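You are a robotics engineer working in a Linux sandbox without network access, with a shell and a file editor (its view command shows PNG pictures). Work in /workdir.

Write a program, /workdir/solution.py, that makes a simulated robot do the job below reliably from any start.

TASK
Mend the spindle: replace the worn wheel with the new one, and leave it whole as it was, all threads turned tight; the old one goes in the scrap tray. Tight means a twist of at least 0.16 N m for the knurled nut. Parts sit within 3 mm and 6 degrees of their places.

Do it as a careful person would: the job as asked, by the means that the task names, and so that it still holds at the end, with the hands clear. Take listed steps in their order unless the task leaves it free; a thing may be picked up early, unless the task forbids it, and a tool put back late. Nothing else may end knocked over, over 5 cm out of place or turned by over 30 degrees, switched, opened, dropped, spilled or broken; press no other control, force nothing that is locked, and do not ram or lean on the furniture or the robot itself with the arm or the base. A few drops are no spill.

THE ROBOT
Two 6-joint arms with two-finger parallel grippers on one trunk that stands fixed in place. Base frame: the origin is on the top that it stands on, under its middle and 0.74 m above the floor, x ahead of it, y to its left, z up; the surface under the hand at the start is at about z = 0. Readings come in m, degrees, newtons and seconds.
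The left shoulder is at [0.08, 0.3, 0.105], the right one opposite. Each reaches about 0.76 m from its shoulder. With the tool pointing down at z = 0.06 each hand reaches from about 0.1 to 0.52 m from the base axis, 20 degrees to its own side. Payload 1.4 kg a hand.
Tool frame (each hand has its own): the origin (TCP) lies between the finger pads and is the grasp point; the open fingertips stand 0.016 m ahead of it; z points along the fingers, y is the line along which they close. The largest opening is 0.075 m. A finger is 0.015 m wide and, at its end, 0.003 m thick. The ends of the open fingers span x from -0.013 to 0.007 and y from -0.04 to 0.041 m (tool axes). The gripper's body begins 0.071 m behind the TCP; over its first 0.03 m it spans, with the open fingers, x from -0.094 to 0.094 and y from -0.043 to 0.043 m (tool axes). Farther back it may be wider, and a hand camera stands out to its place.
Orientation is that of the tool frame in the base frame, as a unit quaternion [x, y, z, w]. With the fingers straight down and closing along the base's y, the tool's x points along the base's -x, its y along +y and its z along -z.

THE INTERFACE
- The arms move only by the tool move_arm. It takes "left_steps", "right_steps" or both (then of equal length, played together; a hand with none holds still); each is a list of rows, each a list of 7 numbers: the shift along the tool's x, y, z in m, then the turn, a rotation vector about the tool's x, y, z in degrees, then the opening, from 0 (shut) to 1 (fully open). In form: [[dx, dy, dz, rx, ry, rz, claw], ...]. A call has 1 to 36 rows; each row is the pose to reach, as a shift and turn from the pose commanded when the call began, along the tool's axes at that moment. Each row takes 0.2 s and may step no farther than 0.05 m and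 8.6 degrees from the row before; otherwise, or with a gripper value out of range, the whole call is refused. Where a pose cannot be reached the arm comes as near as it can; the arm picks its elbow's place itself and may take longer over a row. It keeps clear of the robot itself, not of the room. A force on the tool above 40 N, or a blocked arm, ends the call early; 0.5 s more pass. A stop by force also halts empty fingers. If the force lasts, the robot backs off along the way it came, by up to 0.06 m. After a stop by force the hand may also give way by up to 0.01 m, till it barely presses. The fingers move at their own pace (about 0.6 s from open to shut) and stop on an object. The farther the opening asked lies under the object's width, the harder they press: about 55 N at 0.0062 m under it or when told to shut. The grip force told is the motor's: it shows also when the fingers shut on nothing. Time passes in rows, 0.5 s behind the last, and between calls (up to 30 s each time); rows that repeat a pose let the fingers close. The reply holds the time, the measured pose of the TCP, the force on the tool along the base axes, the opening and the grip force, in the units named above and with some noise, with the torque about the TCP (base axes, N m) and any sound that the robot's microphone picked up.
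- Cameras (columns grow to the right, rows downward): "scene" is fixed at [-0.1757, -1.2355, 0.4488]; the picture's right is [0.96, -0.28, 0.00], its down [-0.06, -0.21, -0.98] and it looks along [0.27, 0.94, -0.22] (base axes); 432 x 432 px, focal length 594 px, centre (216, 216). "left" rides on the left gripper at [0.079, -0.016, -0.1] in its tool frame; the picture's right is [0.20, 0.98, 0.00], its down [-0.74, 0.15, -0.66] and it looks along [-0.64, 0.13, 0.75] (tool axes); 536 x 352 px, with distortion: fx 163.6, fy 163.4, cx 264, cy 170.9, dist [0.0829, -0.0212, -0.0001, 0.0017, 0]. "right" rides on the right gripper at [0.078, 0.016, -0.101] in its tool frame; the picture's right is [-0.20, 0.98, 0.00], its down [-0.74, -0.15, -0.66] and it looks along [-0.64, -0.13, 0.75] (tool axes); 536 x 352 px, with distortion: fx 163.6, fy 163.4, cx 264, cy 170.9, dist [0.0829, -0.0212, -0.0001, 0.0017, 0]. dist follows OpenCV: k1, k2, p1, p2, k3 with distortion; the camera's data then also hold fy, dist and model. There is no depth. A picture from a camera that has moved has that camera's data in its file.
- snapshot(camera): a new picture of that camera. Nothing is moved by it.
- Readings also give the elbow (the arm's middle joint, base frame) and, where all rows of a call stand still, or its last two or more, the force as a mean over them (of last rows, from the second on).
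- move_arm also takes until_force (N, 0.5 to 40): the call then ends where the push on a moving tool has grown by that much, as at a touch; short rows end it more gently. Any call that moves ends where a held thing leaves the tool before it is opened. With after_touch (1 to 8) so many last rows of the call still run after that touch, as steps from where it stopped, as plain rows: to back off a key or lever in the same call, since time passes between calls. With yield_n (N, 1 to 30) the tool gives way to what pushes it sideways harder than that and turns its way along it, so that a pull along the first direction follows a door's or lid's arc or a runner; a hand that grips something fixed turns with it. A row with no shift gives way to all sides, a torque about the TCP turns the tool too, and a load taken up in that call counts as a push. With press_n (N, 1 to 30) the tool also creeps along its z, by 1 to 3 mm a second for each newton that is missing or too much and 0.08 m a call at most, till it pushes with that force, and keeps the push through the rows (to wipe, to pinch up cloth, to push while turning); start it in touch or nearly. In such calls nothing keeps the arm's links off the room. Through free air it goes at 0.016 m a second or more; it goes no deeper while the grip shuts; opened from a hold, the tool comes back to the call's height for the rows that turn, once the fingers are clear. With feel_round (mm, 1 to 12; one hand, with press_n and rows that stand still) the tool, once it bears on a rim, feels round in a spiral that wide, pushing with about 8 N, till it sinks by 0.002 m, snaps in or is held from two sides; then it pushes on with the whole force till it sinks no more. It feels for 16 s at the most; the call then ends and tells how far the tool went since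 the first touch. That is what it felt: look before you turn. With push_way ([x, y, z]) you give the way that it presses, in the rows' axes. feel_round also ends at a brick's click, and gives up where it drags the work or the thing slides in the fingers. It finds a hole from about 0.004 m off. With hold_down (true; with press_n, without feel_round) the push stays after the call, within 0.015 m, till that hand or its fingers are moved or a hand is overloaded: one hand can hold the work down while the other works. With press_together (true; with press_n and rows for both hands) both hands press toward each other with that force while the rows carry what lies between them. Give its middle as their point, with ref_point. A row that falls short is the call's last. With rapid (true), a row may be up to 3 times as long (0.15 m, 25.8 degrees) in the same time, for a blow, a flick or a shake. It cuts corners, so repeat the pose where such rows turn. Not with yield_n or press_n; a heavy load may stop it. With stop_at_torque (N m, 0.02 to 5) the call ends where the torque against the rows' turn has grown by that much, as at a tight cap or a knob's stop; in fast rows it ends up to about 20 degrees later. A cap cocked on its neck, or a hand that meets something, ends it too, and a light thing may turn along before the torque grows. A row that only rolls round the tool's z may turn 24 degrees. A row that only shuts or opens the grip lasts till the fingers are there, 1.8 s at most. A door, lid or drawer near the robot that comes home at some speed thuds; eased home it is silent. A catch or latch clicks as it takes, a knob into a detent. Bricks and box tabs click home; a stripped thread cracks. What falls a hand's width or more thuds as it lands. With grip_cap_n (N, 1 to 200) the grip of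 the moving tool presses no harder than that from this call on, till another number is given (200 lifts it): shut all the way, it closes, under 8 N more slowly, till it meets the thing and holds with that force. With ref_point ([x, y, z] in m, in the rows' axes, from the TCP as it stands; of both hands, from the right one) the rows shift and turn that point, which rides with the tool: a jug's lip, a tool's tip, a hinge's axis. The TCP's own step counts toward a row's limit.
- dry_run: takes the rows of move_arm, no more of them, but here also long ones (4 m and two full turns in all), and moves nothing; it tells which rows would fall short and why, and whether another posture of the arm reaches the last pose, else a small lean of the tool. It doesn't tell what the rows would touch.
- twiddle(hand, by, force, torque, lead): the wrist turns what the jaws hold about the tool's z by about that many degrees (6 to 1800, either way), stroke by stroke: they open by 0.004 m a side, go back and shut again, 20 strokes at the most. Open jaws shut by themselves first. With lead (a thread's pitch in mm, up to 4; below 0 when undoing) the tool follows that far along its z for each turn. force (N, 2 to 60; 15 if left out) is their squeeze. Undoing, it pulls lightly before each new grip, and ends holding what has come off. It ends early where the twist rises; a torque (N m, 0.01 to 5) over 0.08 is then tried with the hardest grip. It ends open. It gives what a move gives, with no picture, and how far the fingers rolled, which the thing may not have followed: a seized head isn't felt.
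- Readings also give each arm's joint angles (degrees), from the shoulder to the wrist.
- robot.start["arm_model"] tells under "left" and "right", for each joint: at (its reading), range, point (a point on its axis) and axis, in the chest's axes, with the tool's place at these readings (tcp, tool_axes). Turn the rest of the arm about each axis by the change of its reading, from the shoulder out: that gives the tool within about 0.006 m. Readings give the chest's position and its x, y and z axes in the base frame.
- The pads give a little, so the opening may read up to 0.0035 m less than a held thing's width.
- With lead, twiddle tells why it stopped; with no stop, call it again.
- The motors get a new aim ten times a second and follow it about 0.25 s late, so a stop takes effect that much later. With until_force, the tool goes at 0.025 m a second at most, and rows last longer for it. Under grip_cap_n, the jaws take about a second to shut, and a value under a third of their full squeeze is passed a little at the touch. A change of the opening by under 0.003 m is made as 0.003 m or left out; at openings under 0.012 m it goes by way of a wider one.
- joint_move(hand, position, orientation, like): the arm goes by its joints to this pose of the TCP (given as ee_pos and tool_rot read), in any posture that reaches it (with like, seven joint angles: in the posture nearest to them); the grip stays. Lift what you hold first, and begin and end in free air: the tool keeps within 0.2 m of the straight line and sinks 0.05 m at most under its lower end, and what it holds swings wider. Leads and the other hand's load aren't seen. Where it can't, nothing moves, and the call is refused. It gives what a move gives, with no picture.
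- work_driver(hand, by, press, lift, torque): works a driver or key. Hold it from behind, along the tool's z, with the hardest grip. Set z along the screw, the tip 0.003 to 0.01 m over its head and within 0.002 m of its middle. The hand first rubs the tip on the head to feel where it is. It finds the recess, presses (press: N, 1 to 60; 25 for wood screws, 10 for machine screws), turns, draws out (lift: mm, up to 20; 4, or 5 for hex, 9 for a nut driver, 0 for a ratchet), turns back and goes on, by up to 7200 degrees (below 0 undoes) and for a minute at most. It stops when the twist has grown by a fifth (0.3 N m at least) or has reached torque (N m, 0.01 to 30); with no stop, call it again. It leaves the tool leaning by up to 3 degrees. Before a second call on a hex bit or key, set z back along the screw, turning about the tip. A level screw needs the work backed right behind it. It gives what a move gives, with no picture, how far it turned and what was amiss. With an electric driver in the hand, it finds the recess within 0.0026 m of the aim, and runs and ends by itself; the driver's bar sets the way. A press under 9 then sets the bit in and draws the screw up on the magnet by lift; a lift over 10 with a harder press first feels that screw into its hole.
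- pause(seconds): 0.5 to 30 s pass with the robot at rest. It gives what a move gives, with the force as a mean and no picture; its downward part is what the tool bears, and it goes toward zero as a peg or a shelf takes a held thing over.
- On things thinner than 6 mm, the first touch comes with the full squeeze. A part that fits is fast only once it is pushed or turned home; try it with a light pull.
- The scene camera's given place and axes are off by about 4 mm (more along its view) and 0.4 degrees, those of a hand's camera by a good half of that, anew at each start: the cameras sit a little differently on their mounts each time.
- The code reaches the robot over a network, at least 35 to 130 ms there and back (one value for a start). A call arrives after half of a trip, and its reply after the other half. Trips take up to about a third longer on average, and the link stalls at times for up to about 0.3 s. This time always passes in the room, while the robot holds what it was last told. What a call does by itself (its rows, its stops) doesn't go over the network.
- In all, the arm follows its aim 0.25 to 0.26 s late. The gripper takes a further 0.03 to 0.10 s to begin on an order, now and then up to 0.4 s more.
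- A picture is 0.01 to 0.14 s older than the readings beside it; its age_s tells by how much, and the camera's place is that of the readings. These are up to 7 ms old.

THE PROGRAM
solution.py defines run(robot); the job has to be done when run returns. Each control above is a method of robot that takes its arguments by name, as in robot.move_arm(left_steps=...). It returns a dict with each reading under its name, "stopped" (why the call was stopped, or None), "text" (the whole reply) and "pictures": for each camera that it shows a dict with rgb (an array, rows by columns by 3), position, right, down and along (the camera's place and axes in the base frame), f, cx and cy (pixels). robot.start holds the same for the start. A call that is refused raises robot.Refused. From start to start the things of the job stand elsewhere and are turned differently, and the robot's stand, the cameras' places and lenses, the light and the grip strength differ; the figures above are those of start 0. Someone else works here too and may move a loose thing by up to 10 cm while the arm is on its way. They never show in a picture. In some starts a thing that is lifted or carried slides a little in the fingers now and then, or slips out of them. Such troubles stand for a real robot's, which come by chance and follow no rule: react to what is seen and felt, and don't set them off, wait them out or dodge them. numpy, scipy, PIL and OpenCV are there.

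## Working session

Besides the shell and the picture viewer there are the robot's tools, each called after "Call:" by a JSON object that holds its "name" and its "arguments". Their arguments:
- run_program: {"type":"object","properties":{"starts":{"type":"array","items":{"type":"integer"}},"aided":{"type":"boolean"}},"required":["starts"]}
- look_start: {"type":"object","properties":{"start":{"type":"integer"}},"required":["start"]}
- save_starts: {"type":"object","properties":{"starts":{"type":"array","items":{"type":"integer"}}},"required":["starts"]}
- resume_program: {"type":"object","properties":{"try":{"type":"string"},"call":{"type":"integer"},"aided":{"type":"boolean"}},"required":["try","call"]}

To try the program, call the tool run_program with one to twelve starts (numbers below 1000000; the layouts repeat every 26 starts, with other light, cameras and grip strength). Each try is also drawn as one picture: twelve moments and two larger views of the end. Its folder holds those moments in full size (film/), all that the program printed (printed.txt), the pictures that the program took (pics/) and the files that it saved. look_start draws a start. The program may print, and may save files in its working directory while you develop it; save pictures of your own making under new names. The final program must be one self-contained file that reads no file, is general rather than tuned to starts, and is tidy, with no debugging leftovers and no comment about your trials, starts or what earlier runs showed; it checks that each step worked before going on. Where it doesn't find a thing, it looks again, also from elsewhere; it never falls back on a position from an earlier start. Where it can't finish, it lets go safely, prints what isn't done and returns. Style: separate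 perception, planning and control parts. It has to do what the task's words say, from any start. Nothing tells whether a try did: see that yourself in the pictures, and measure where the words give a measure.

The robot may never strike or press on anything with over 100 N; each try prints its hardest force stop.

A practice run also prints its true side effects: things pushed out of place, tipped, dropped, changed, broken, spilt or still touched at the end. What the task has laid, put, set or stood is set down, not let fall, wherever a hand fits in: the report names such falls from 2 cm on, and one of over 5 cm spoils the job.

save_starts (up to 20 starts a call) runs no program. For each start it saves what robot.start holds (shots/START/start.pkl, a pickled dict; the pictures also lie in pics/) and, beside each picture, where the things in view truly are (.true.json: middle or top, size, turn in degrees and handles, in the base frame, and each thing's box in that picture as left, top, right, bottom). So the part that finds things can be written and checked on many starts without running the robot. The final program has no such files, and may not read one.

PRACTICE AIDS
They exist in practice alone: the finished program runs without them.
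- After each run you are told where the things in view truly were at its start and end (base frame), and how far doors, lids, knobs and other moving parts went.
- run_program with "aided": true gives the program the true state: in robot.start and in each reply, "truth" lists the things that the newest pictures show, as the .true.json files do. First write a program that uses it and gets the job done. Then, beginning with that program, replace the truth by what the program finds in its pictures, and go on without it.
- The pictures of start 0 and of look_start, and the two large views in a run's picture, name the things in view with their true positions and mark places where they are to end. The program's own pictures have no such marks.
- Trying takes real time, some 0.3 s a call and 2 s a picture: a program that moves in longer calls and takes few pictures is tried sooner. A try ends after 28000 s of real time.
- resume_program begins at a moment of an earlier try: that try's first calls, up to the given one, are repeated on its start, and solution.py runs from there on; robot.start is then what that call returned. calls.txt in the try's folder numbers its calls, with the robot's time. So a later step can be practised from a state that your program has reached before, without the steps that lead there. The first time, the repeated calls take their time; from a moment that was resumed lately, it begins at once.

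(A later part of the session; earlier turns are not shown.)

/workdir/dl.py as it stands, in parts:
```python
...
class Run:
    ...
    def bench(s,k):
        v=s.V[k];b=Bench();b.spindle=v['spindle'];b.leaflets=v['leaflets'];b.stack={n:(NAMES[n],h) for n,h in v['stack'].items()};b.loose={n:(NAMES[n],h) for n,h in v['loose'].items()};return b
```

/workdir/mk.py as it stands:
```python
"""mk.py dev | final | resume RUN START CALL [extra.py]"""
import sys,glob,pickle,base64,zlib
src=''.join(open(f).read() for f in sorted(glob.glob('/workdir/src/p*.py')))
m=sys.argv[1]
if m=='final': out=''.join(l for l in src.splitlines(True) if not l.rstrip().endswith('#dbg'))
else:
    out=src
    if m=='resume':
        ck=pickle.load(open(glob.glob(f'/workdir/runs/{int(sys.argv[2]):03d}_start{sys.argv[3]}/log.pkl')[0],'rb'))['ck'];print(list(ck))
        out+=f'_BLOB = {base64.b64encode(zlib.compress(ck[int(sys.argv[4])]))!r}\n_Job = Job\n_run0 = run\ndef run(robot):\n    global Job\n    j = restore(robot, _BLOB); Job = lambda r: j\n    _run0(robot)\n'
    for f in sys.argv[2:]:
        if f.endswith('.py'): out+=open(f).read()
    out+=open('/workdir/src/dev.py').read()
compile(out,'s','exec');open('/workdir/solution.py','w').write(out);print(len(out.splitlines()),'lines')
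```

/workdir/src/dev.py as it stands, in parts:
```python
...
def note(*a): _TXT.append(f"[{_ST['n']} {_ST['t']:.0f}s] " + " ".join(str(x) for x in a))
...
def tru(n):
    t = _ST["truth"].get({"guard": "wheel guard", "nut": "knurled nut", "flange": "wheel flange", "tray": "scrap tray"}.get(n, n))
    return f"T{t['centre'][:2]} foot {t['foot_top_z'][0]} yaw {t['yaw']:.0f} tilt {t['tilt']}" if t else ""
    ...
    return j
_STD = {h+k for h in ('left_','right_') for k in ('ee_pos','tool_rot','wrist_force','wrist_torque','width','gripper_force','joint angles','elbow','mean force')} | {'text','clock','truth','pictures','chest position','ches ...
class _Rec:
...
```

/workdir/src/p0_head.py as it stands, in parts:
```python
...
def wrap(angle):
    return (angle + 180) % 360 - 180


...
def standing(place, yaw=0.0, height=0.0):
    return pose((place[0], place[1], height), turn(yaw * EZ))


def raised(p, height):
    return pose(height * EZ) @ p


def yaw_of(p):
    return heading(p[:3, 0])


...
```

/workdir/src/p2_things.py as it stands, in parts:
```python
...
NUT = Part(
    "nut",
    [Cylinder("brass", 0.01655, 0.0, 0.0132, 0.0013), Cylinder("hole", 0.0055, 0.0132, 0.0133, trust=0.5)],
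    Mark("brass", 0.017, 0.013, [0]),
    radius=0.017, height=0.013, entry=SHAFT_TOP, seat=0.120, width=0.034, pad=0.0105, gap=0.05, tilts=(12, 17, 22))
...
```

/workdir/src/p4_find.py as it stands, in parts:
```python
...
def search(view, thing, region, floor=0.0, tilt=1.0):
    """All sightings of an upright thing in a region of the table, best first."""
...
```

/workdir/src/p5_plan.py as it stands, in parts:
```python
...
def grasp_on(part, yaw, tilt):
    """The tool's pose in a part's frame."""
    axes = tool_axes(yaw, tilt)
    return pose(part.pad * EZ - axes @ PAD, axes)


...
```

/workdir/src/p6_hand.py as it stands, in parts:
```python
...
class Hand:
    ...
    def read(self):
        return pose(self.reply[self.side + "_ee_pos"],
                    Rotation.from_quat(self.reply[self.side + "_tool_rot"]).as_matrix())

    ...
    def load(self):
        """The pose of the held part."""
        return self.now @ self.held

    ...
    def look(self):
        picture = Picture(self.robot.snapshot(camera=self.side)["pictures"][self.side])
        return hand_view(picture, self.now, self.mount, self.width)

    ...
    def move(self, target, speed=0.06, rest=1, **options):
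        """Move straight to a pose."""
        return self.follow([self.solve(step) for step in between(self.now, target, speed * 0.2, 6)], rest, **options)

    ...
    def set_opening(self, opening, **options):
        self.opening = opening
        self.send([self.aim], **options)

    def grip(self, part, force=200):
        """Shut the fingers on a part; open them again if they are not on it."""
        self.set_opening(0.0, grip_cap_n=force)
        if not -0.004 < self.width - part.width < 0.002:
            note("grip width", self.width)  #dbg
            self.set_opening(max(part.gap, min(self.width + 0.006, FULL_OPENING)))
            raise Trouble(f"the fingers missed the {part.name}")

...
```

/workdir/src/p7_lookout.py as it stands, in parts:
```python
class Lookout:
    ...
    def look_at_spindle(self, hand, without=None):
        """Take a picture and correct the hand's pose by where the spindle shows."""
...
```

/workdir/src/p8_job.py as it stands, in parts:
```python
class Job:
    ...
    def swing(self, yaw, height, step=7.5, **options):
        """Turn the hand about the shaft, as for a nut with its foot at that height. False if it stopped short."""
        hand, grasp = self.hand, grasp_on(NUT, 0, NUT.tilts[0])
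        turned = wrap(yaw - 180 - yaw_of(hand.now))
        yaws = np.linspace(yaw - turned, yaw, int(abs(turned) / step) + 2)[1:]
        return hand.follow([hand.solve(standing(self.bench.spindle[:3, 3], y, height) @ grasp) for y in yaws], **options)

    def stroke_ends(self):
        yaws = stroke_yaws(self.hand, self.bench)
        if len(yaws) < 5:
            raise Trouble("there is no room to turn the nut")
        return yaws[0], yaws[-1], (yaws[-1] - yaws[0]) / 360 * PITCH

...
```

View /workdir/runs/009_start1/film.png

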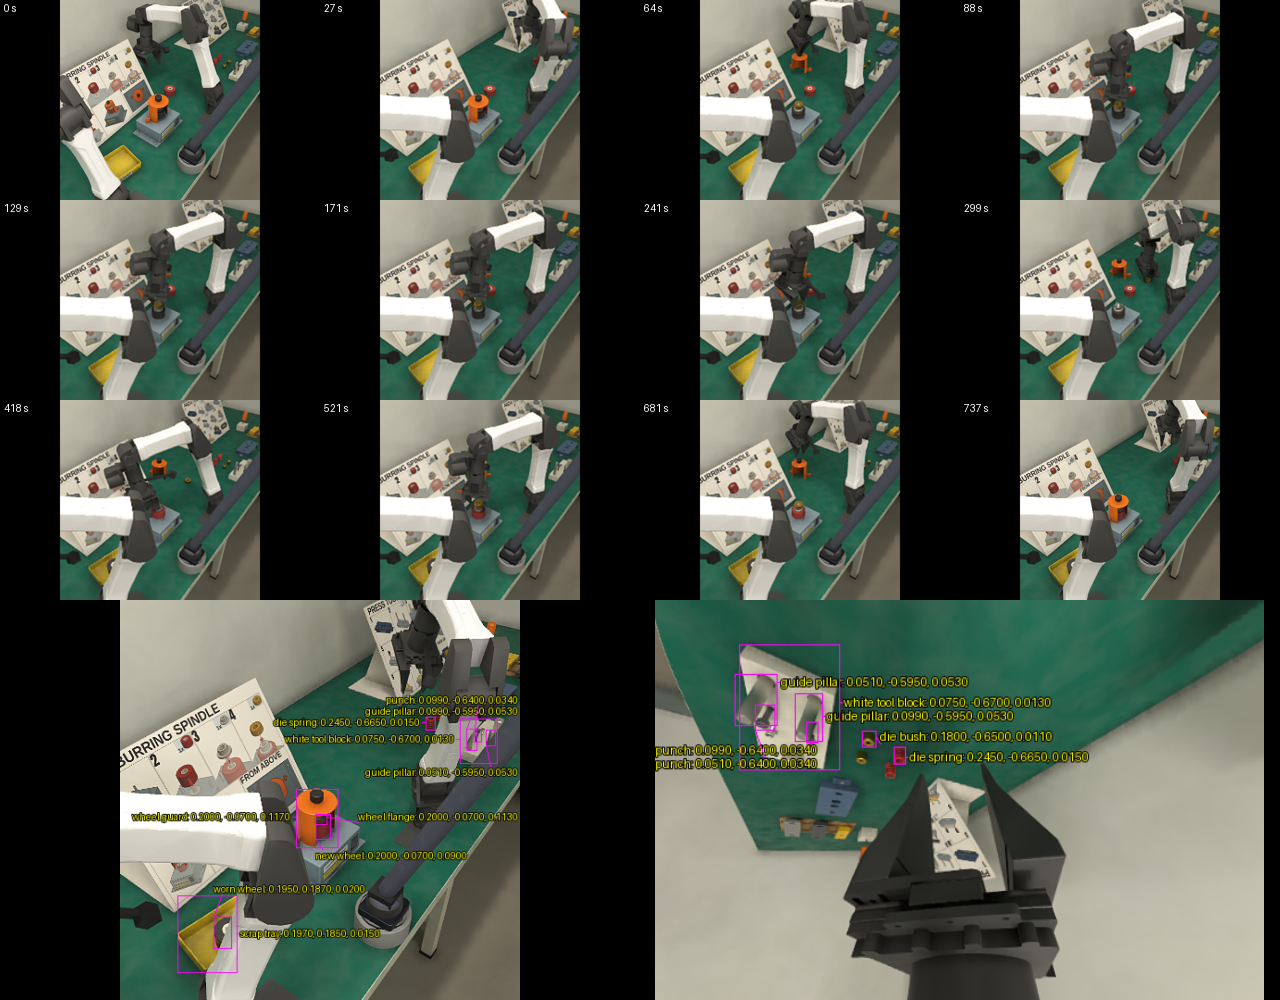

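```bash
cd /workdir && sed -i "s/'stopped','taken',/'stopped','taken','stops so far',/" src/dev.py && cat > nv.py <<'EOF'
"""compact notes: nv.py RUN START [from-regex [to-regex]]"""
import sys,re,glob
t=open(f'/workdir/runs/{int(sys.argv[1]):03d}_start{sys.argv[2]}/notes.txt').read().splitlines()
a=sys.argv[3] if len(sys.argv)>3 else '';b=sys.argv[4] if len(sys.argv)>4 else 'zzzz'
on=False;last=None;out=''
for l in t:
    if not on and re.search(a,l): on=True
    elif on and re.search(b,l): break
    if not on or 'route' in l or "['stops so far" in l: continue
    m=re.match(r'\[(\d+) (\d+)s\]\s*(.*)',l)
    if not m: out+='\n'+l;continue
    x=re.sub(r'\s+',' ',m[3]).replace('[ ','[').replace(' ]',']').replace('z[0. 0.] ','')
    x=re.sub(r'^fix (\[.*?\]) \[.*?\]',r'fix\1',x);x=re.sub(r' yaw -?1(80|79)\.\d','',x).replace('in hand ','ih').replace('spindle ','sp ').replace(' yaw ',' y').replace(' tilt ',' t').replace(' foot ',' f')
    out+=(' | ' if m[1]==last else f'\n{m[1]} ')+x[:230];last=m[1]
print(out)
EOF
for s in 3 13 20; do python3 nv.py 9 $s 'STEP flange spindle' 'stroke 0'; python3 nv.py 9 $s 'stroke 17'; done; python3 - <<'EOF'
import pickle
L=pickle.load(open('/workdir/runs/009_start3/log.pkl','rb'))['log']
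for e in L[::-1]:
    t=[x for x in e['r'].get('truth',[]) if 'nut' in x['name']]
    if t: print(t);break
EOF
```

```text
221 STEP flange spindle
223 look at flange [130. -580.4 2.5] y-76.3 0.98 92 T[0.118, -0.57] f0.0 y154 t0
225 look at flange [131.3 -581.1 2.1] y-76.3 0.97 88 T[0.118, -0.57] f0.0 y154 t0
232 ih[(0.88, 68)] | took right 0.0244 [3.8 -0.2 23.3] z[-15.2 0.7] T[0.118, -0.57] f0.033 y153 t1
234 ih[(0.67, 57), (0.67, 57)] | sp 0.89 239 | fix[1.1 -0.2 0.3] load [0.8 -2.6 154.6] z[0.2 -0.3] y40.4 held [3.7 -0.2 23.3] z[-15. 0.5] T[0.2, -0.173] f0.155 y-91 t0
236 ih[(0.76, 63)] | sp 0.91 245 | fix[-0.2 0.2 -0.2] load [-0.8 -1.8 147.7] z[0.4 0.1] y40.6 held [3.8 -0.2 23.3] z[-15. 0.6] T[0.198, -0.172] f0.148 y-91 t1
238 ih[(0.74, 62)] | sp 0.93 254 | fix[0.1 -0.3 -0.1] load [-0.7 -0.5 143.1] z[0.3 0.1] y40.6 held [3.7 -0.2 23.3] z[-14.9 0.7] T[0.198, -0.171] f0.143 y-91 t1
240 ih[(0.73, 61)] | sp 0.95 261 | fix[0.2 -0.1 0.3] load [-0.5 -0.5 140.8] z[-0.1 0.2] y40.7 held [3.8 -0.1 23.2] z[-15.1 0.5] T[0.199, -0.171] f0.141 y-91 t1
241 in 0.0 [0.7 -0.5 135.] y-0.4 [0.0, -0.1, -0.3]
242 in 0.004 [0.7 0.3 132.1] z[-0.3 -0.1] y0.1 [0.8, 0.9, 0.5]
243 in 0.007 [-0.2 -0.5 129.1] z[-0. -0.1] y0.0 [-0.5, 1.2, 0.3]
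244 push 0.004 [0.9 -0. 106.3] z[0.1 -0.2] y-0.1 [0.3, -0.2, 3.6]
245 ih[(0.75, 58)] | sp 0.97 271 | fix[-0.2 -0.5 -0.5] load [0.7 0.1 105.7] z[-0.5 -0.1] y40.6 held [3.7 -0.2 23.4] z[-14.7 1.] T[0.2, -0.17] f0.106 y-91 t0
249 sp 0.95 250 | fix[-0.1 1.1 0.3] | on sp flange 0.92 59 [0.2 -0.1 106.1] z[0.6 0.2] y-0.0 T[0.2, -0.17] f0.106 y-91 t0 | STEP nut spindle
251 look at nut [279.4 9. 1.1] y55.4 0.82 71 T[0.266, 0.006] f0.0 y-22 t0
253 look at nut [279.2 8.9 1.1] y55.4 0.77 81 T[0.266, 0.006] f0.0 y-22 t0
260 ih[(0.81, 57)] | took right 0.0318 [0.4 0. 19.3] z[-9. -0.] T[0.265, 0.005] f0.036 y-22 t1
262 ih[(0.86, 61)] | sp 0.93 259 | fix[0.1 0.6 0.5] load [1.2 1.8 154.1] z[-0.6 -0.5] y40.7 held [0.2 0.1 19.6] z[-8.2 -0.3] T[0.2, -0.169] f0.154 y-36 t2
264 ih[(0.97, 67)] | sp 0.93 264 | fix[0.3 -0.4 -0.2] load [-0.9 -0.3 148.4] z[-0.1 0.2] y40.5 held [0. 0. 19.8] z[-8.2 -0.1] T[0.198, -0.171] f0.148 y-37 t3
266 ih[(0.93, 65)] | sp 0.92 259 | fix[-0.3 0.2 0.] load [0.6 0.4 145.5] z[-0.1 0.1] y40.6 held [-0.2 0.1 20.] z[-8.3 -0.2] T[0.199, -0.17] f0.146 y-37 t3
268 ih[(0.92, 64)] | sp 0.95 264 | fix[0.1 -0.1 0.] load [1. -0.9 139.2] z[0.8 0.1] y40.5 held [0.2 0.1 19.7] z[-8.6 -0.5] T[0.2, -0.171] f0.139 y-37 t3
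270 ih[(0.92, 64)] | sp 0.91 257 | fix[0.2 -0.5 0.] load [0.6 -0.8 139.2] z[-0.2 0.2] y40.2 held [0.2 0. 19.6] z[-8.5 -0.2] T[0.199, -0.171] f0.139 y-37 t3
272 ih[(0.9, 64)] | sp 0.96 268 | fix[0.4 -0. -0.3] load [-0.6 0. 137.8] z[0.4 -0.1] y40.8 held [0.4 0.1 19.4] z[-8.6 -0.5] T[0.199, -0.17] f0.137 y-36 t3
273 in 0.0 [0.4 -0.3 136.] z[0.1 0.1] y-0.2 [0.5, 0.0, -0.4]
274 in 0.004 [1. 0.3 131.9] z[-0.2 0.1] y0.3 [1.4, 1.5, 0.7]
275 in 0.007 [1. -0.5 128.5] z[-0.3 0.2] y-0.1 [1.6, -0.4, 1.0]
276 push 0.004 [1. -0.5 128.5] z[-0.3 0.2] y-0.1 [1.1, -0.5, 3.1]
277 ih[(0.85, 60)] | sp 0.9 261 | fix[-0.2 -0. 0.3] load [0.4 0.1 129.3] z[-2. -1.2] y40.6 held [0.7 0.2 18.8] z[-6.7 -0.4] T[0.2, -0.17] f0.129 y-36 t0
279 EXTRA ['stopped in row 9 (right hand): the torque grew by the amount asked; the commanded pose is now the measured one'] | STOP right stopped in row 9 (right hand): the torque grew by the amount asked; the commanded pose is now the measured one 0.0039 16.2

353 stroke 17 True 0.1216 0.0326 [0.8, -0.3, 1.1] [-0.09, 0.09, 0.07]
357 EXTRA ['stopped in row 13 (right hand): the torque grew by the amount asked; the commanded pose is now the measured one'] | STOP right stopped in row 13 (right hand): the torque grew by the amount asked; the commanded pose is now the measured one 0.0035 36.8 | stroke 18 False 0.1211 0.0326 [-1.1, -0.3, -0.3] [0.05, -0.05, -0.06]
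360 sp 0.99 254 | fix[0.1 0.2 -0.1] | on sp nut 0.8 65 [0.2 -0.2 120.8] z[0.3 -0.3] y0.0 T[0.2, -0.17] f0.12 y-26 t0
362 tighten 0.0 0.2 0.05 [1.2, 0.2, 0.4] [0.01, 0.2, 0.04]
363 tighten 1.0 0.2 0.05 [1.3, -0.6, -0.3] [0.04, 0.16, 0.16]
364 tighten 2.0 0.3 0.05 [3.0, -0.8, -1.5] [0.05, 0.44, 0.23]
365 tighten 3.0 1.0 0.05 [2.0, 0.3, -0.1] [0.08, 0.41, 0.24]
366 tighten 4.0 2.1 0.05 [3.0, -0.5, -0.1] [0.05, 0.51, 0.27]
367 tighten 5.0 2.6 0.05 [2.4, -1.2, -0.9] [-0.02, 0.54, 0.23]
368 tighten 6.0 3.8 0.05 [3.0, -0.1, 0.5] [0.05, 0.46, 0.32]
371 sp 0.98 245 | fix[-0.5 0.6 0.3] | on sp nut 0.89 66 [0.3 -0.1 120.6] z[0.5 -0.2] y-0.0 T[0.2, -0.17] f0.12 y-30 t0 | STEP guard spindle
373 look at guard [267.2 -505.3 1.1] y-84.9 0.84 204 T[0.251, -0.499] f0.0 y-175 t0
375 look at guard [268.5 -505.3 0.8] y-84.7 0.81 242 T[0.251, -0.499] f0.0 y-175 t0
382 ih[(0.88, 249)] | took right 0.0248 [55.8 -1.5 85.4] z[-33. 0.8] y-134.8 T[0.249, -0.498] f0.033 y-174 t1
384 ih[(0.83, 241)] | sp 0.68 88 | fix[-1.2 0.6 -0.3] load [-1.7 -0.9 150.8] z[0.4 0.5] y0.4 held [55.6 -1.2 85.7] z[-33. 0.8] y-134.8 T[0.199, -0.17] f0.15 y-89 t1
386 ih[(0.71, 207)] | sp 0.59 102 | fix[0.7 -0.8 -0.9] load [-2.9 -3.7 93.3] z[0.7 0.7] y0.1 held [55.3 -1.4 85.8] z[-32.8 0.9] y-134.7 T[0.197, -0.173] f0.092 y-89 t2
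388 ih[(0.71, 206)] | sp 0.62 104 | fix[0.1 -0.4 -0.] load [-1. -0.8 92.4] z[-0.1 -0.2] y0.1 held [55.3 -1.3 85.8] z[-32.8 0.9] y-134.6 T[0.199, -0.171] f0.092 y-89 t1
390 ih[(0.72, 210)] | sp 0.69 117 | fix[-0.2 0.3 -0.] load [-1.3 0.3 86.7] z[0.4 0.1] y-0.0 held [55.4 -1.3 85.8] z[-32.9 0.8] y-134.7 T[0.199, -0.169] f0.086 y-90 t1
392 ih[(0.68, 200), (0.68, 200)] | sp 0.66 116 | fix[-0.5 0.5 0.2] load [-0.4 -0.1 86.8] z[0. 0.3] y-0.2 held [55.2 -1.4 85.9] z[-32.8 0.9] y-134.6 T[0.199, -0.17] f0.086 y-89 t1
393 in 0.0 [2.4 -0.7 84.4] z[-0.2 0.1] y-0.2 [-0.2, 0.5, 0.4]
394 in 0.004 [0.2 1.1 80.] z[-0.5 -0.3] y0.1 [0.8, -0.6, -0.2]
395 in 0.007 [0.6 0.5 78.4] z[-0.1 -0.3] y-0.1 [-0.2, -0.2, -0.4]
396 push 0.004 [0.9 0.5 63.7] z[-0.3 -0.4] y-0.2 [-3.4, 0.7, 2.3]
397 ih[(0.7, 204)] | sp 0.71 129 | fix[0.4 -0.8 0.7] load [0.6 -0.1 64.3] z[0.1 -0.5] y0.4 held [55.3 -1.3 85.9] z[-32.8 0.9] y-134.6 T[0.2, -0.17] f0.064 y-90 t0
401 sp 0.75 98 | fix[0.1 0.2 -0.4] | on sp guard 0.66 186 [0.6 -0. 63.8] z[-0.4 -0.3] y-0.3 T[0.2, -0.17] f0.064 y-90 t0
402 real 1070

225 STEP flange spindle
227 look at flange [260.4 -459.5 -0.5] y-36.5 0.99 88 T[0.25, -0.457] f0.0 y-171 t0
229 look at flange [260.9 -459.8 -0.4] y-36.5 1.0 85 T[0.25, -0.457] f0.0 y-171 t0
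236 ih[(0.97, 79)] | took right 0.0243 [6.3 -0.1 22.9] z[-17.3 0.1] T[0.248, -0.455] f0.034 y-171 t1
238 ih[(0.57, 50), (0.57, 50)] | sp 0.95 258 | fix[0.7 -0.2 -0.2] load [0.5 -1. 154.] z[0. 0.2] y41.9 held [6.1 -0.2 23.2] z[-17.2 0.2] T[0.199, -0.172] f0.154 y-92 t0
240 ih[(0.58, 50), (0.58, 50)] | sp 0.95 261 | fix[0.2 0.1 0.1] load [-0.6 0.1 147.6] z[0.6 0.4] y42.0 held [6.2 -0.1 23.2] z[-17.5 0.] T[0.198, -0.17] f0.148 y-92 t1
242 ih[(0.55, 48), (0.55, 48)] | sp 0.95 259 | fix[-0.8 0.6 0.2] load [0. -1.1 143.4] z[-0.1 -0.3] y41.8 held [6.2 -0.2 23.2] z[-17.3 0.] T[0.199, -0.172] f0.144 y-93 t1
244 ih[(0.57, 49), (0.57, 49)] | sp 0.96 262 | fix[0.8 -0.4 -0.2] load [0.2 -1.9 138.7] z[-0.3 0.2] y41.6 held [6.1 -0.2 23.2] z[-17.1 0.2] T[0.199, -0.172] f0.139 y-93 t1
246 ih[(0.58, 50), (0.58, 50)] | sp 0.96 262 | fix[-0.1 -0. -0.1] load [-0.7 0. 138.2] z[0.2 0.4] y42.2 held [6.1 -0.2 23.1] z[-17.1 0.2] T[0.198, -0.17] f0.138 y-92 t1
247 in 0.0 [-0.9 -0.2 135.2] z[0.3 -0.2] y-0.2 [-0.3, 0.5, 0.1]
248 in 0.004 [-0.2 0. 132.4] z[-0.4 -0.1] y0.1 [0.1, 0.2, 0.5]
249 in 0.007 [-0.1 -0.2 129.3] z[-0.2 0.3] y0.1 [0.7, 0.0, 0.5]
250 push 0.004 [1.2 -0.2 105.8] z[-0.7 0.3] y0.0 [0.5, 0.1, 4.7]
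251 ih[(0.77, 60)] | sp 0.95 261 | fix[-0.2 -0.1 -0.] load [0.7 0.5 105.9] z[-1. -0.3] y42.1 held [6.1 -0.1 22.9] z[-16.8 0.3] T[0.2, -0.17] f0.106 y-92 t1
255 sp 0.97 252 | fix[0.2 0.4 0.3] | on sp flange 0.9 57 [0.1 0.1 106.2] z[0.3 0.3] y-0.0 T[0.2, -0.17] f0.106 y-92 t0 | STEP nut spindle
257 look at nut [278.6 0.9 0.6] y54.0 0.69 60 T[0.278, 0.0] f0.0 y-32 t0
259 look at nut [278.3 0. 1.3] y54.0 0.72 73 T[0.278, 0.0] f0.0 y-32 t0
263 ih[(0.58, 42), (0.58, 42)] | took right 0.0325 [0.9 0.3 18.5] z[-9.9 -0.4] T[0.277, -0.001] f0.033 y-32 t1
265 ih[(0.86, 58)] | sp 0.92 274 | fix[0.6 0.5 0.] load [1.8 0.9 152.4] z[-0.3 -0.2] y42.1 held [0.6 0.2 18.8] z[-9.4 -0.5] T[0.201, -0.169] f0.152 y-43 t2
267 ih[(0.91, 60)] | sp 0.93 286 | fix[-0.3 -0.1 -0.1] load [0.3 -0.6 147.9] z[-1. 0.6] y42.0 held [0.5 -0. 18.8] z[-9. 0.6] T[0.2, -0.171] f0.147 y-43 t2
269 ih[(0.95, 63)] | sp 0.91 268 | fix[-0.1 0.2 -0.] load [0.3 -0.5 142.8] z[0.8 0.3] y42.0 held [0.5 0. 19.] z[-9.6 -0.1] T[0.2, -0.171] f0.142 y-43 t3
271 ih[(0.87, 58)] | sp 0.93 281 | fix[0.6 -0.4 0.1] load [1.2 -0.3 140.5] z[0.9 0.3] y41.8 held [0.6 0.1 19.] z[-10.1 -0.4] T[0.201, -0.171] f0.14 y-43 t2
273 ih[(0.79, 54)] | sp 0.96 291 | fix[-0.2 -0.4 -0.] load [-0.8 -0.5 140.3] z[-1.3 0.5] y42.0 held [0.6 -0.1 18.9] z[-9.5 0.8] T[0.198, -0.171] f0.14 y-43 t2
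275 ih[(0.93, 62)] | sp 0.96 283 | fix[-0.4 0.7 -0.] load [-1.6 0.4 137.2] z[1. -0.4] y42.1 held [0.6 0.1 18.9] z[-9.6 -0.5] T[0.198, -0.17] f0.136 y-43 t3
277 in 0.0 [-0.4 0.7 135.8] z[-0.2 0.] y0.3 [-0.2, 0.0, -0.9]
278 in 0.004 [0.7 0.1 130.5] z[0.1 -0.] y-0.4 [0.6, -0.2, 0.7]
279 in 0.007 [0.6 -0.1 129.2] z[0. -0.1] y-0.2 [-0.5, 0.4, 1.5]
280 push 0.004 [0.8 0.2 129.1] z[-0.5 -0.2] y-0.3 [1.7, 0.7, 6.3]
281 ih[(0.92, 63)] | sp 0.99 291 | fix[0.1 -0.4 0.1] load [0.3 0.2 129.5] z[-1.9 -1.2] y41.6 held [0.7 0.2 18.6] z[-8. 0.1] T[0.2, -0.17] f0.129 y-43 t0

357 stroke 17 True 0.1215 0.0325 [1.3, 0.9, 2.7] [-0.13, 0.07, 0.07]
361 EXTRA ['stopped in row 10 (right hand): the torque grew by the amount asked; the commanded pose is now the measured one'] | STOP right stopped in row 10 (right hand): the torque grew by the amount asked; the commanded pose is now the measured one 0.0035 55.3 | stroke 18 False 0.121 0.0325 [-0.1, -0.6, 0.6] [-0.04, -0.02, -0.03]
364 sp 0.98 267 | fix[0.2 -0.5 0.1] | on sp nut 0.97 75 [0.1 -0.3 120.7] z[-0. -0.1] y0.0 T[0.2, -0.17] f0.12 y-36 t0
366 tighten 0.0 0.0 0.02 [-0.4, -2.0, -0.1] [0.16, -0.16, -0.03]
367 tighten 1.0 0.2 0.02 [-1.0, -1.6, -0.5] [0.17, -0.24, 0.08]
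368 tighten 2.0 0.4 0.02 [1.2, -0.7, -0.3] [0.01, -0.02, 0.17]
369 tighten 3.0 1.2 0.02 [0.8, -0.7, -0.7] [0.0, 0.05, 0.26]
370 tighten 4.0 1.7 0.02 [0.5, -0.3, -0.1] [0.05, 0.03, 0.17]
371 tighten 5.0 2.6 0.02 [0.1, 1.2, 0.6] [-0.04, 0.04, 0.15]
372 tighten 6.0 3.7 0.02 [0.3, -0.7, 0.1] [0.01, -0.01, 0.24]
373 tighten 7.0 4.5 0.02 [0.6, -0.9, -0.1] [0.0, -0.15, 0.29]
374 tighten 8.0 5.6 0.02 [1.7, -1.3, -0.6] [0.07, -0.02, 0.29]
375 tighten 9.0 6.7 0.02 [2.7, -0.5, -1.1] [0.06, -0.03, 0.33]
378 sp 0.99 249 | fix[-0.5 0.5 0.3] | on sp nut 0.93 65 [0.1 -0.2 120.9] z[0.2 -0.6] y0.0 T[0.2, -0.17] f0.12 y-41 t0 | STEP guard spindle
380 look at guard [396.4 -418.3 -0.] y-58.3 0.85 204 T[0.387, -0.418] f0.0 y-149 t0
382 look at guard [397.3 -418.4 0.1] y-58.2 0.83 243 T[0.387, -0.418] f0.0 y-149 t0
389 ih[(0.9, 247)] | took right 0.0248 [54.1 -0.8 87.2] z[-32.9 0.5] y-134.0 T[0.385, -0.416] f0.035 y-149 t1
391 ih[(0.87, 241)] | sp 0.79 120 | fix[-1. -0.7 0.] load [-3. -1.8 150.6] z[-0.1 0.6] y0.0 held [53.7 -1.2 87.9] z[-32.8 0.7] y-133.6 T[0.197, -0.171] f0.15 y-89 t1
393 ih[(0.75, 209)] | sp 0.63 111 | fix[0.3 -0.2 -0.1] load [-3.6 -2.4 93.7] z[0.7 0.7] y0.4 held [53.6 -1.2 87.9] z[-32.7 0.7] y-133.5 T[0.197, -0.172] f0.092 y-89 t1
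395 ih[(0.75, 208)] | sp 0.62 110 | fix[-0.3 0.4 -0.6] load [0.9 -1.4 91.9] z[-0.4 -0.1] y-0.6 held [53.6 -1.2 88.] z[-32.6 0.6] y-133.5 T[0.2, -0.171] f0.092 y-90 t0
397 ih[(0.74, 206)] | sp 0.64 113 | fix[0.4 -1. 0.2] load [0. -1.7 88.3] z[0.1 0.4] y0.2 held [53.6 -1.2 87.9] z[-32.7 0.6] y-133.6 T[0.2, -0.171] f0.088 y-90 t1
399 ih[(0.74, 204)] | sp 0.64 109 | fix[0.3 -0.2 0.5] load [0. 0.4 88.2] z[-0.2 0.] y0.5 held [53.5 -1.3 88.1] z[-32.6 0.7] y-133.5 T[0.199, -0.169] f0.088 y-89 t0
400 in 0.0 [-0.8 0.6 83.6] z[0. -0.1] y0.1 [0.9, 0.1, 0.0]
401 in 0.004 [1.5 -1.1 79.2] z[-0.1 0.3] y-0.1 [-0.1, -0.2, 0.0]
402 in 0.007 [0.8 -0.6 77.5] z[-0.3 0.2] y-0.0 [0.3, -0.3, 0.5]
403 push 0.004 [1.4 -0.9 64.3] z[-0.7 0.] y-0.1 [-0.8, -0.7, 3.6]
404 ih[(0.71, 199)] | sp 0.75 140 | fix[-0.4 0.5 -0.4] load [0.7 -0. 64.] z[-0.6 -0.2] y0.2 held [53.6 -1.1 87.9] z[-32.6 0.6] y-133.5 T[0.2, -0.17] f0.064 y-90 t0
408 sp 0.78 98 | fix[-0.2 0.5 0.1] | on sp guard 0.72 197 [0.4 -0.1 64.] z[-0.1 -0.1] y0.3 T[0.2, -0.17] f0.064 y-90 t0
409 real 1051

225 STEP flange spindle
227 look at flange [427.9 -221.2 -0.2] y2.7 0.97 83 T[0.427, -0.213] f0.0 y-150 t0
229 look at flange [427.8 -221. -0.1] y2.7 1.0 91 T[0.427, -0.213] f0.0 y-150 t0
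235 ih[(0.92, 69)] | took right 0.0248 [3.8 -0.3 23.2] z[-16.6 0.2] T[0.425, -0.213] f0.032 y-149 t1
237 ih[(0.63, 51), (0.63, 51)] | sp 0.94 225 | fix[0.8 -0. -0.2] load [0.9 -0.4 151.7] z[0.6 0.4] y62.1 held [3.8 -0.2 23.2] z[-16.6 -0.1] T[0.2, -0.02] f0.151 y-90 t1
239 ih[(0.63, 51), (0.57, 45)] | sp 0.9 218 | fix[-0.1 -0. -0.] load [0.3 -0.5 146.1] z[0.5 0.5] y62.2 held [3.7 -0.2 23.3] z[-16.5 0.1] T[0.2, -0.021] f0.146 y-90 t1
241 ih[(0.61, 50), (0.6, 47)] | sp 0.92 218 | fix[-0.1 -0. 0.3] load [-1.2 0.7 143.9] z[-0.1 -0.] y62.7 held [3.7 -0.2 23.3] z[-16.4 0.1] T[0.198, -0.02] f0.144 y-90 t0
243 ih[(0.66, 53), (0.6, 47)] | sp 0.93 219 | fix[-1.2 0.4 -0.2] load [-0.9 0.3 140.4] z[-0. -0.] y62.8 held [3.7 -0.2 23.3] z[-16.4 0.2] T[0.198, -0.02] f0.14 y-90 t0
245 ih[(0.67, 54), (0.6, 47)] | sp 0.95 221 | fix[0.3 0. -0.] load [-0.1 0.4 138.3] z[0.2 0.1] y62.4 held [3.6 -0.2 23.4] z[-16.4 0.1] T[0.199, -0.02] f0.138 y-90 t0
246 in 0.0 [0.3 1.2 134.5] z[0.1 -0.1] y0.1 [-0.3, 0.1, -0.1]
247 in 0.004 [-0.1 -0.2 131.7] z[0.3 -0.1] y0.1 [1.3, 1.6, -0.1]
248 in 0.007 [-0.6 -0.7 129.4] z[-0.4 0.1] y-0.1 [0.4, 1.2, -0.9]
249 push 0.004 [0.4 -0.2 105.9] z[-0.2 0.] y0.1 [1.5, -0.3, 4.5]
250 ih[(0.75, 55)] | sp 0.93 202 | fix[0.4 -0.1 -0.2] load [0.7 0. 105.7] z[-0.3 -0.1] y62.5 held [3.7 -0.2 23.2] z[-16.4 0.2] T[0.2, -0.02] f0.106 y-90 t0
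254 sp 0.93 209 | fix[-0.4 -0.2 0.5] | on sp flange 0.89 60 [0.5 -0.3 105.8] z[0.6 -0.1] y0.0 T[0.2, -0.02] f0.106 y-90 t0 | STEP nut spindle
256 look at nut [328.9 -170.7 -0.4] y26.2 0.71 63 T[0.329, -0.164] f0.0 y-81 t0
258 look at nut [328. -170.9 0.4] y26.2 0.69 71 T[0.329, -0.164] f0.0 y-81 t0
265 ih[(0.63, 47), (0.63, 47)] | took right 0.032 [1.2 -0.2 20.7] z[-10. 1.] T[0.327, -0.165] f0.033 y-80 t1
267 ih[(0.95, 67)] | sp 0.86 251 | fix[0.7 0.6 -0.5] load [0.2 -1. 153.] z[0.6 1.1] y62.0 held [1.9 -0.2 19.9] z[-11. 1.] T[0.2, -0.021] f0.152 y-45 t3
269 ih[(1.0, 70)] | sp 0.85 249 | fix[0.3 -0.2 0.1] load [0.7 0.2 145.3] z[0.9 1.2] y62.4 held [1.9 -0.2 19.9] z[-11.5 0.9] T[0.201, -0.02] f0.145 y-44 t2
271 ih[(0.98, 69)] | sp 0.96 241 | fix[-0.2 -0.1 0.] load [-0.8 -0.1 143.9] z[0.3 -0.3] y62.7 held [1.8 -0.2 19.9] z[-11.4 0.6] T[0.199, -0.02] f0.143 y-44 t1
273 ih[(0.97, 68)] | sp 0.95 231 | fix[-0. -0.2 0.2] load [-0.3 -0. 139.] z[0.2 0.2] y62.4 held [2.2 -0.1 19.5] z[-11.6 0.5] T[0.2, -0.019] f0.138 y-44 t1
274 in 0.0 [0. -0.4 135.1] z[0.4 -0.1] y0.0 [1.4, 0.9, -0.9]
275 in 0.004 [-0.4 0.3 131.] z[0.3 0.1] y0.0 [1.0, -1.0, -0.1]
276 in 0.007 [-0.3 -0.4 130.1] z[-0.1 0.] y-0.2 [0.0, 0.5, 0.5]
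277 push 0.004 [-0.3 0.1 129.9] z[-0.3 0.] y-0.0 [0.3, -0.1, 2.7]
278 ih[(0.93, 68)] | sp 0.98 223 | fix[0.2 -0.2 0.1] load [-0.2 -0.6 130.] z[-0.5 -0.8] y62.6 held [2.4 -0. 19.4] z[-11. 0.4] T[0.2, -0.02] f0.129 y-44 t0

354 stroke 17 True 0.1214 0.0324 [0.9, 0.3, -0.3] [-0.06, 0.02, 0.07]
358 EXTRA ['stopped in row 9 (right hand): the torque grew by the amount asked; the commanded pose is now the measured one'] | STOP right stopped in row 9 (right hand): the torque grew by the amount asked; the commanded pose is now the measured one 0.0064 63.7 | stroke 18 False 0.1209 0.0324 [-1.0, -1.1, 0.7] [0.04, 0.01, -0.05]
361 sp 0.97 263 | fix[-1. 0.2 0.3] | on sp nut 0.56 43 [-0.1 -0.1 120.7] z[0. -0.4] y0.0 T[0.2, -0.02] f0.12 y-37 t0
363 tighten 0.0 -0.2 -0.03 [-2.0, -2.0, 0.8] [0.14, -0.19, -0.08]
364 tighten 1.0 -0.1 -0.03 [-0.1, -1.1, 0.1] [0.18, -0.15, 0.13]
365 tighten 2.0 0.2 -0.03 [-1.1, -2.1, -0.1] [0.19, -0.21, 0.28]
366 tighten 3.0 0.9 -0.03 [0.7, 0.8, 2.2] [0.13, -0.05, 0.25]
367 tighten 4.0 1.4 -0.03 [0.5, -0.8, 0.4] [0.13, -0.18, 0.29]
368 tighten 5.0 2.3 -0.03 [-1.9, -3.1, -0.1] [0.21, -0.14, 0.32]
371 sp 0.97 249 | fix[-0.2 0.1 0.2] | on sp nut 0.61 42 [0. -0.1 120.7] z[0.2 -0.2] y-0.0 T[0.2, -0.02] f0.12 y-39 t0 | STEP guard spindle
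373 look at guard [308.2 -299.9 0.3] y-59.0 0.84 209 T[0.307, -0.293] f0.0 y-148 t0
375 look at guard [308.6 -299.5 0.2] y-59.2 0.81 219 T[0.307, -0.293] f0.0 y-148 t0
382 ih[(0.82, 209)] | took right 0.0248 [40. -0.9 94.3] z[-24.1 0.6] y-117.2 T[0.306, -0.292] f0.035 y-148 t1
384 ih[(0.74, 192)] | sp 0.82 121 | fix[-0. -0.7 0.3] load [0.7 -3.4 153.5] z[0.1 -0.1] y0.2 held [40. -0.9 94.3] z[-24.1 0.5] y-117.1 T[0.201, -0.023] f0.152 y-89 t0
386 ih[(0.73, 190)] | sp 0.91 137 | fix[0.1 -0.6 -0.4] load [-0.7 -3.1 93.6] z[0.4 0.4] y0.3 held [39.8 -0.9 94.4] z[-24. 0.6] y-117.0 T[0.199, -0.022] f0.092 y-89 t1
388 ih[(0.76, 196)] | sp 0.88 128 | fix[0.2 -0.3 -0.1] load [-1.4 -2. 89.1] z[0.5 0.3] y0.5 held [39.9 -0.9 94.4] z[-24. 0.5] y-117.1 T[0.199, -0.021] f0.088 y-89 t1
390 ih[(0.75, 193)] | sp 0.89 131 | fix[-0.3 -0.1 -0.1] load [-0.3 -0. 88.3] z[-0.2 -0.2] y-0.0 held [39.9 -0.9 94.4] z[-24. 0.5] y-117.0 T[0.199, -0.019] f0.088 y-89 t0
391 in 0.0 [0.1 -1.9 83.1] z[0.2 0.2] y0.3 [0.5, 2.0, 1.6]
392 in 0.004 [0.5 -1.1 79.8] z[0. 0.1] y-0.1 [-0.1, 0.5, 1.2]
393 in 0.007 [-0.3 -0.4 74.9] z[-0. 0.1] y-0.1 [0.4, -0.5, 0.0]
394 push 0.004 [0.2 -0.9 64.4] z[-0.2 -0.2] y-0.0 [0.5, -0.3, 3.0]
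395 ih[(0.78, 201)] | sp 0.84 121 | fix[0.4 0.2 -0.] load [0.4 -0.6 64.4] z[-0.1 -0.3] y0.1 held [39.9 -0.8 94.3] z[-24. 0.5] y-117.1 T[0.2, -0.02] f0.064 y-89 t0
399 sp 0.86 102 | fix[-0.2 1. 0.6] | on sp guard 0.77 203 [0. -0.3 64.4] z[0.4 -0.1] y0.2 T[0.2, -0.02] f0.064 y-90 t0
400 real 1045
[{'name': 'knurled nut', 'centre': [0.2, -0.17, 0.127], 'size': [0.034, 0.034, 0.013], 'yaw': -30.0, 'tilt': 0, 'foot_top_z': [0.12, 0.133]}]
```

```bash
cd /workdir && cat > x_torque.py <<'EOF'
def _mend(self):
    hand = self.hand
    low, high, lead = self.stroke_ends()
    h = NUT.seat + 0.0005
    y = (low + high) / 2 + 15
    hand.move(raised(standing(self.bench.spindle[:3, 3], y, h) @ grasp_on(NUT, 0, 12), 0.03))
    self.swing(y, h, rest=2); self.lookout.look_at_spindle(hand); self.swing(y, h, rest=2)
    hand.grip(NUT)
    for k, a in enumerate(list(np.arange(0, 40, 1.5)) + list(np.arange(39, -70, -1.5))):
        self.swing(y + a, h, rest=2)
        r = hand.reply
        if k % 6 == 0: hand.look()
        note("tq", a, round(wrap(yaw_of(hand.now) + 180 - y), 1), r["right_wrist_torque"], r["right_wrist_force"], r["right_gripper_force"], tru("nut") if k % 6 == 0 else "")
    note(r["text"])
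    hand.set_opening(NUT.gap)
    self.to_do = []
_Job.mend = _mend
EOF
python3 mk.py resume 9 13 378 x_torque.py
```

```text
[24, 46, 153, 176, 196, 225, 255, 378]
1782 lines
```

Call:
{"name": "resume_program", "arguments": {"try": "009_start13", "call": 378, "aided": true}}

```text
start 13: the program ran to its end; ended at 778 s after 125 calls; force stops 0; side effects: none; picture: runs/010_start13/film.png
truly, at the start (base frame, m): new wheel middle [0.249, -0.339, 0.016], turned -159.0 degrees; wheel flange middle [0.2, -0.17, 0.113], turned -90.0 degrees; wheel guard middle [0.2, -0.17, 0.117], turned -90.0 degrees; worn wheel middle [0.2, -0.17, 0.09], turned -90.0 degrees; scrap top [0.176, 0.129, 0.004], turned -78.0 degrees; leaflet middle [0.484, -0.078, 0.133], turned -88.0 degrees; lid knob middle [0.15, 0.42, 0.01], turned -90.0 degrees; scrap tray middle [0.176, 0.129, 0.015], turned -78.0 degrees; tumbler lid middle [0.22, 0.565, 0.011], turned -90.0 degrees
truly, at the end (base frame, m): new wheel middle [0.2, -0.17, 0.09], turned -106.0 degrees; wheel flange middle [0.2, -0.17, 0.113], turned -92.0 degrees; wheel guard middle [0.387, -0.418, 0.053], turned -149.0 degrees; knurled nut middle [0.2, -0.17, 0.127], turned -44.0 degrees; worn wheel middle [0.178, 0.132, 0.02], turned -58.0 degrees; lid knob middle [0.15, 0.42, 0.01], turned -90.0 degrees; tumbler lid middle [0.22, 0.565, 0.011], turned -90.0 degrees; guide pillar middle [0.099, -0.695, 0.053], turned -90.0 degrees; guide pillar middle [0.051, -0.695, 0.053], turned -90.0 degrees; punch middle [0.099, -0.74, 0.034], turned -90.0 degrees; die bush middle [0.18, -0.75, 0.011], turned -90.0 degrees; punch middle [0.051, -0.74, 0.034], turned -90.0 degrees; scrap tray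 middle [0.176, 0.129, 0.015], turned -78.0 degrees; die spring middle [0.245, -0.765, 0.015], turned -90.0 degrees; white tool block middle [0.075, -0.77, 0.013], turned -90.0 degrees
The new wheel is on, the nut is tight, the guard is back and the worn wheel lies in the scrap tray.
```

```bash
cd /workdir; ls runs | tail -2; python3 nv.py 10 13 | cut -c1-130 | sed 's/T\[0.2, -0.17\]//' | awk 'NR<32 || NR%2==0 || /EXTRA/ || NR>104'
```

```text
009_start3
010_start13

3 sp 0.96 302 | fix[-0.1 -0.2 -0.6]
7 tq 0.0 0.5 [-0.15, -0.04, 0.08] [-0.1, 0.8, 0.2] 56.8  f0.12 y-41 t0
8 tq 1.5 1.0 [-0.12, -0.07, -0.08] [0.2, -0.8, -0.1] 56.6 
9 tq 3.0 1.4 [-0.08, -0.08, -0.23] [-0.7, 0.5, 0.3] 56.4 
10 tq 4.5 3.3 [-0.01, -0.07, -0.19] [-1.3, -0.4, 1.7] 57.0 
11 tq 6.0 4.7 [-0.04, 0.01, -0.16] [-0.3, 0.2, 0.4] 57.2 
12 tq 7.5 5.9 [-0.03, -0.03, -0.26] [-1.3, -0.1, 0.8] 56.7 
14 tq 9.0 7.3 [-0.06, -0.11, -0.25] [-0.1, 0.6, 0.9] 56.7  f0.12 y-39 t0
15 tq 10.5 8.7 [-0.18, -0.17, -0.23] [-1.1, 0.8, 1.4] 56.9 
16 tq 12.0 10.1 [-0.17, -0.17, -0.25] [-0.3, 0.5, 1.3] 57.5 
17 tq 13.5 11.6 [-0.15, -0.25, -0.24] [0.0, -0.4, 1.0] 56.7 
18 tq 15.0 13.5 [-0.18, -0.18, -0.2] [-1.0, 0.9, 1.4] 56.9 
19 tq 16.5 15.0 [-0.17, -0.2, -0.2] [-1.6, 1.4, 0.3] 57.3 
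21 tq 18.0 16.4 [-0.09, -0.11, -0.2] [-0.1, -0.3, 0.3] 57.1  f0.12 y-31 t0
22 tq 19.5 18.3 [-0.08, -0.22, -0.2] [-1.1, 1.0, 0.7] 56.8 
23 tq 21.0 20.1 [-0.15, -0.22, -0.13] [-1.2, 0.8, 2.0] 57.4 
24 tq 22.5 21.0 [0.18, 0.32, -0.15] [0.3, -1.4, 1.7] 57.2 
25 tq 24.0 22.9 [-0.15, -0.25, -0.12] [-1.5, 0.7, 2.4] 56.7 
26 tq 25.5 24.9 [-0.09, -0.27, -0.15] [-2.5, 0.5, 1.1] 56.9 
28 tq 27.0 26.4 [-0.1, -0.35, -0.1] [-1.0, 0.7, 0.8] 57.3  f0.12 y-21 t0
29 tq 28.5 27.9 [-0.02, 0.01, -0.09] [-1.1, 0.7, 1.0] 56.8 
30 tq 30.0 29.7 [0.06, -0.15, -0.06] [-0.6, -0.7, -0.1] 56.7 
31 tq 31.5 31.0 [-0.03, -0.11, -0.06] [-1.0, 0.3, 1.5] 56.5 
32 tq 33.0 32.7 [-0.11, -0.14, -0.05] [0.3, 0.5, 0.4] 56.8 
33 tq 34.5 33.9 [0.04, -0.03, -0.03] [-0.8, 0.2, 1.3] 57.2 
35 tq 36.0 35.6 [-0.02, -0.21, -0.04] [-2.6, -0.1, 0.3] 57.3  f0.12 y-12 t0
36 tq 37.5 37.2 [-0.08, -0.25, 0.0] [-0.3, 0.3, 0.6] 57.0 
37 tq 39.0 38.5 [0.05, 0.01, -0.07] [-0.2, -0.3, 1.2] 57.2 
38 tq 39.0 38.5 [0.02, 0.01, -0.04] [0.0, 0.2, 1.1] 57.1 
39 tq 37.5 38.2 [0.04, 0.06, 0.04] [1.1, -0.4, 0.6] 57.4 
40 tq 36.0 36.8 [0.12, 0.0, 0.03] [-0.6, -0.2, 0.5] 57.5 
43 tq 33.0 33.8 [0.06, -0.04, 0.03] [0.0, -0.3, 1.1] 56.9 
45 tq 30.0 31.0 [0.2, 0.16, 0.02] [0.5, -0.4, 1.9] 56.7 
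47 tq 27.0 28.0 [-0.01, 0.0, 0.05] [-1.1, 0.1, 0.3] 56.9 
50 tq 24.0 25.0 [0.2, 0.14, 0.07] [-0.9, -0.5, 1.0] 57.2 
52 tq 21.0 22.6 [0.03, -0.01, 0.16] [-0.5, 0.0, 0.3] 57.3 
54 tq 18.0 19.8 [0.14, 0.13, 0.21] [-1.1, -1.0, 0.6] 56.9 
57 tq 15.0 16.7 [0.05, 0.21, 0.22] [1.3, -0.7, 1.8] 57.0 
59 tq 12.0 13.5 [0.1, 0.14, 0.15] [-0.3, -0.8, 0.8] 56.5 
61 tq 9.0 11.3 [0.22, 0.17, 0.22] [0.2, -2.2, 1.4] 56.6 
64 tq 6.0 8.1 [0.09, 0.23, 0.27] [1.7, -2.0, 2.1] 56.9 
66 tq 3.0 5.7 [0.26, 0.17, 0.27] [0.5, -1.6, 1.6] 57.2 
68 tq 0.0 2.4 [0.13, 0.1, 0.27] [-0.2, -0.9, 0.6] 56.6 
71 tq -3.0 1.9 [0.0, -0.05, 0.61] [-0.8, -0.8, 0.7] 57.6 
73 tq -6.0 0.3 [0.05, 0.04, 0.84] [1.3, -0.8, 0.6] 56.6 
75 tq -9.0 -2.6 [0.06, 0.26, 0.86] [-0.1, -0.4, 1.1] 57.2 
78 tq -12.0 -5.3 [0.17, 0.36, 0.88] [2.0, -2.7, 0.4] 56.8 
80 tq -15.0 -9.4 [0.01, 0.12, 0.65] [1.2, -0.6, 1.3] 57.2 
82 tq -18.0 -13.4 [0.02, 0.19, 0.59] [1.4, -0.9, 1.4] 57.1 
85 tq -21.0 -16.9 [0.14, 0.27, 0.47] [0.7, -1.4, 1.4] 56.5 
87 tq -24.0 -21.1 [0.16, 0.28, 0.36] [0.3, -0.9, 0.7] 57.1 
89 tq -27.0 -24.1 [0.23, 0.19, 0.24] [1.3, -0.7, 0.8] 57.0 
92 tq -30.0 -25.9 [0.05, 0.09, 0.46] [2.0, -1.3, 0.8] 57.1 
94 tq -33.0 -28.1 [0.05, 0.02, 0.65] [1.7, 0.1, 0.7] 56.7 
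96 tq -36.0 -29.4 [-0.1, 0.14, 0.79] [0.6, 0.2, 0.8] 57.0 
99 tq -39.0 -31.4 [0.03, 0.16, 1.05] [1.7, -1.1, 0.7] 56.7 
101 tq -42.0 -35.3 [0.14, 0.15, 0.84] [1.8, -2.4, 0.4] 57.0 
103 tq -45.0 -38.9 [0.1, 0.12, 0.81] [1.3, -1.4, 1.5] 57.1 
106 tq -48.0 -42.8 [0.14, 0.11, 0.65] [0.3, -0.5, 1.3] 56.8 
108 tq -51.0 -47.2 [0.13, 0.03, 0.45] [0.6, -1.6, 0.4] 56.8 
110 tq -54.0 -50.1 [0.03, 0.04, 0.45] [-0.8, -1.4, -0.1] 57.4 
113 tq -57.0 -54.3 [0.04, 0.01, 0.3] [0.5, -0.9, 0.3] 56.7 
115 tq -60.0 -56.0 [0.04, -0.01, 0.51] [0.5, -0.6, 0.3] 57.5 
117 tq -63.0 -57.9 [0.03, 0.02, 0.69] [0.5, -0.5, 0.7] 56.8 
120 tq -66.0 -59.8 [0.14, 0.0, 0.87] [1.0, -1.9, 1.0] 57.2 
122 tq -69.0 -62.5 [0.13, 0.11, 0.87] [0.9, -1.8, 0.2] 57.7  | clock: 772.0
left_tool_rot: [-0.381, 0.9, 0.072, 0.201]
left_wrist_force: [-0.6, -0.7, 0.1]
left_mean force: [-0.03, -0.04, 0.03]
left_wrist_torque: [-0.01, 0.01, 0.0]
left_width: 0.075
left_gripper_force: 0.0
left_joint angles: [-46.0, -19.9, 0.0, 94.6, 80.8, 88.7, 0.2]
left_elbow: [0.0111, 0.2498, 0.353]
right_ee_pos: [0.2045, -0.1774, 0.1369]
right_tool_rot: [0.029, 0.994, -0.039, 0.102]
right_wrist_force: [0.9, -1.8, 0.2]
right_mean force: [1.34, -2.27, 1.17]
right_wrist_torque: [0.13, 0.11, 0.87]
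right_width: 0.0323
right_gripper_force: 57.7
right_joint angles: [41.0, -16.2, 0.0, 114.6, 76.0, 101.2, 43.8]
right_elbow: [0.019, -0.3349, 0.3588]
right joints allow a turn about the tool's z of: [70.0, -190.0]
chest position: [-0.0, 0.0001, 0.1049]
chest axes: [[1.0, 0.0, 0.0], [0.0, 1.0, 0.0], [0.0, 0.0, 1.0]]
125 real 172
```

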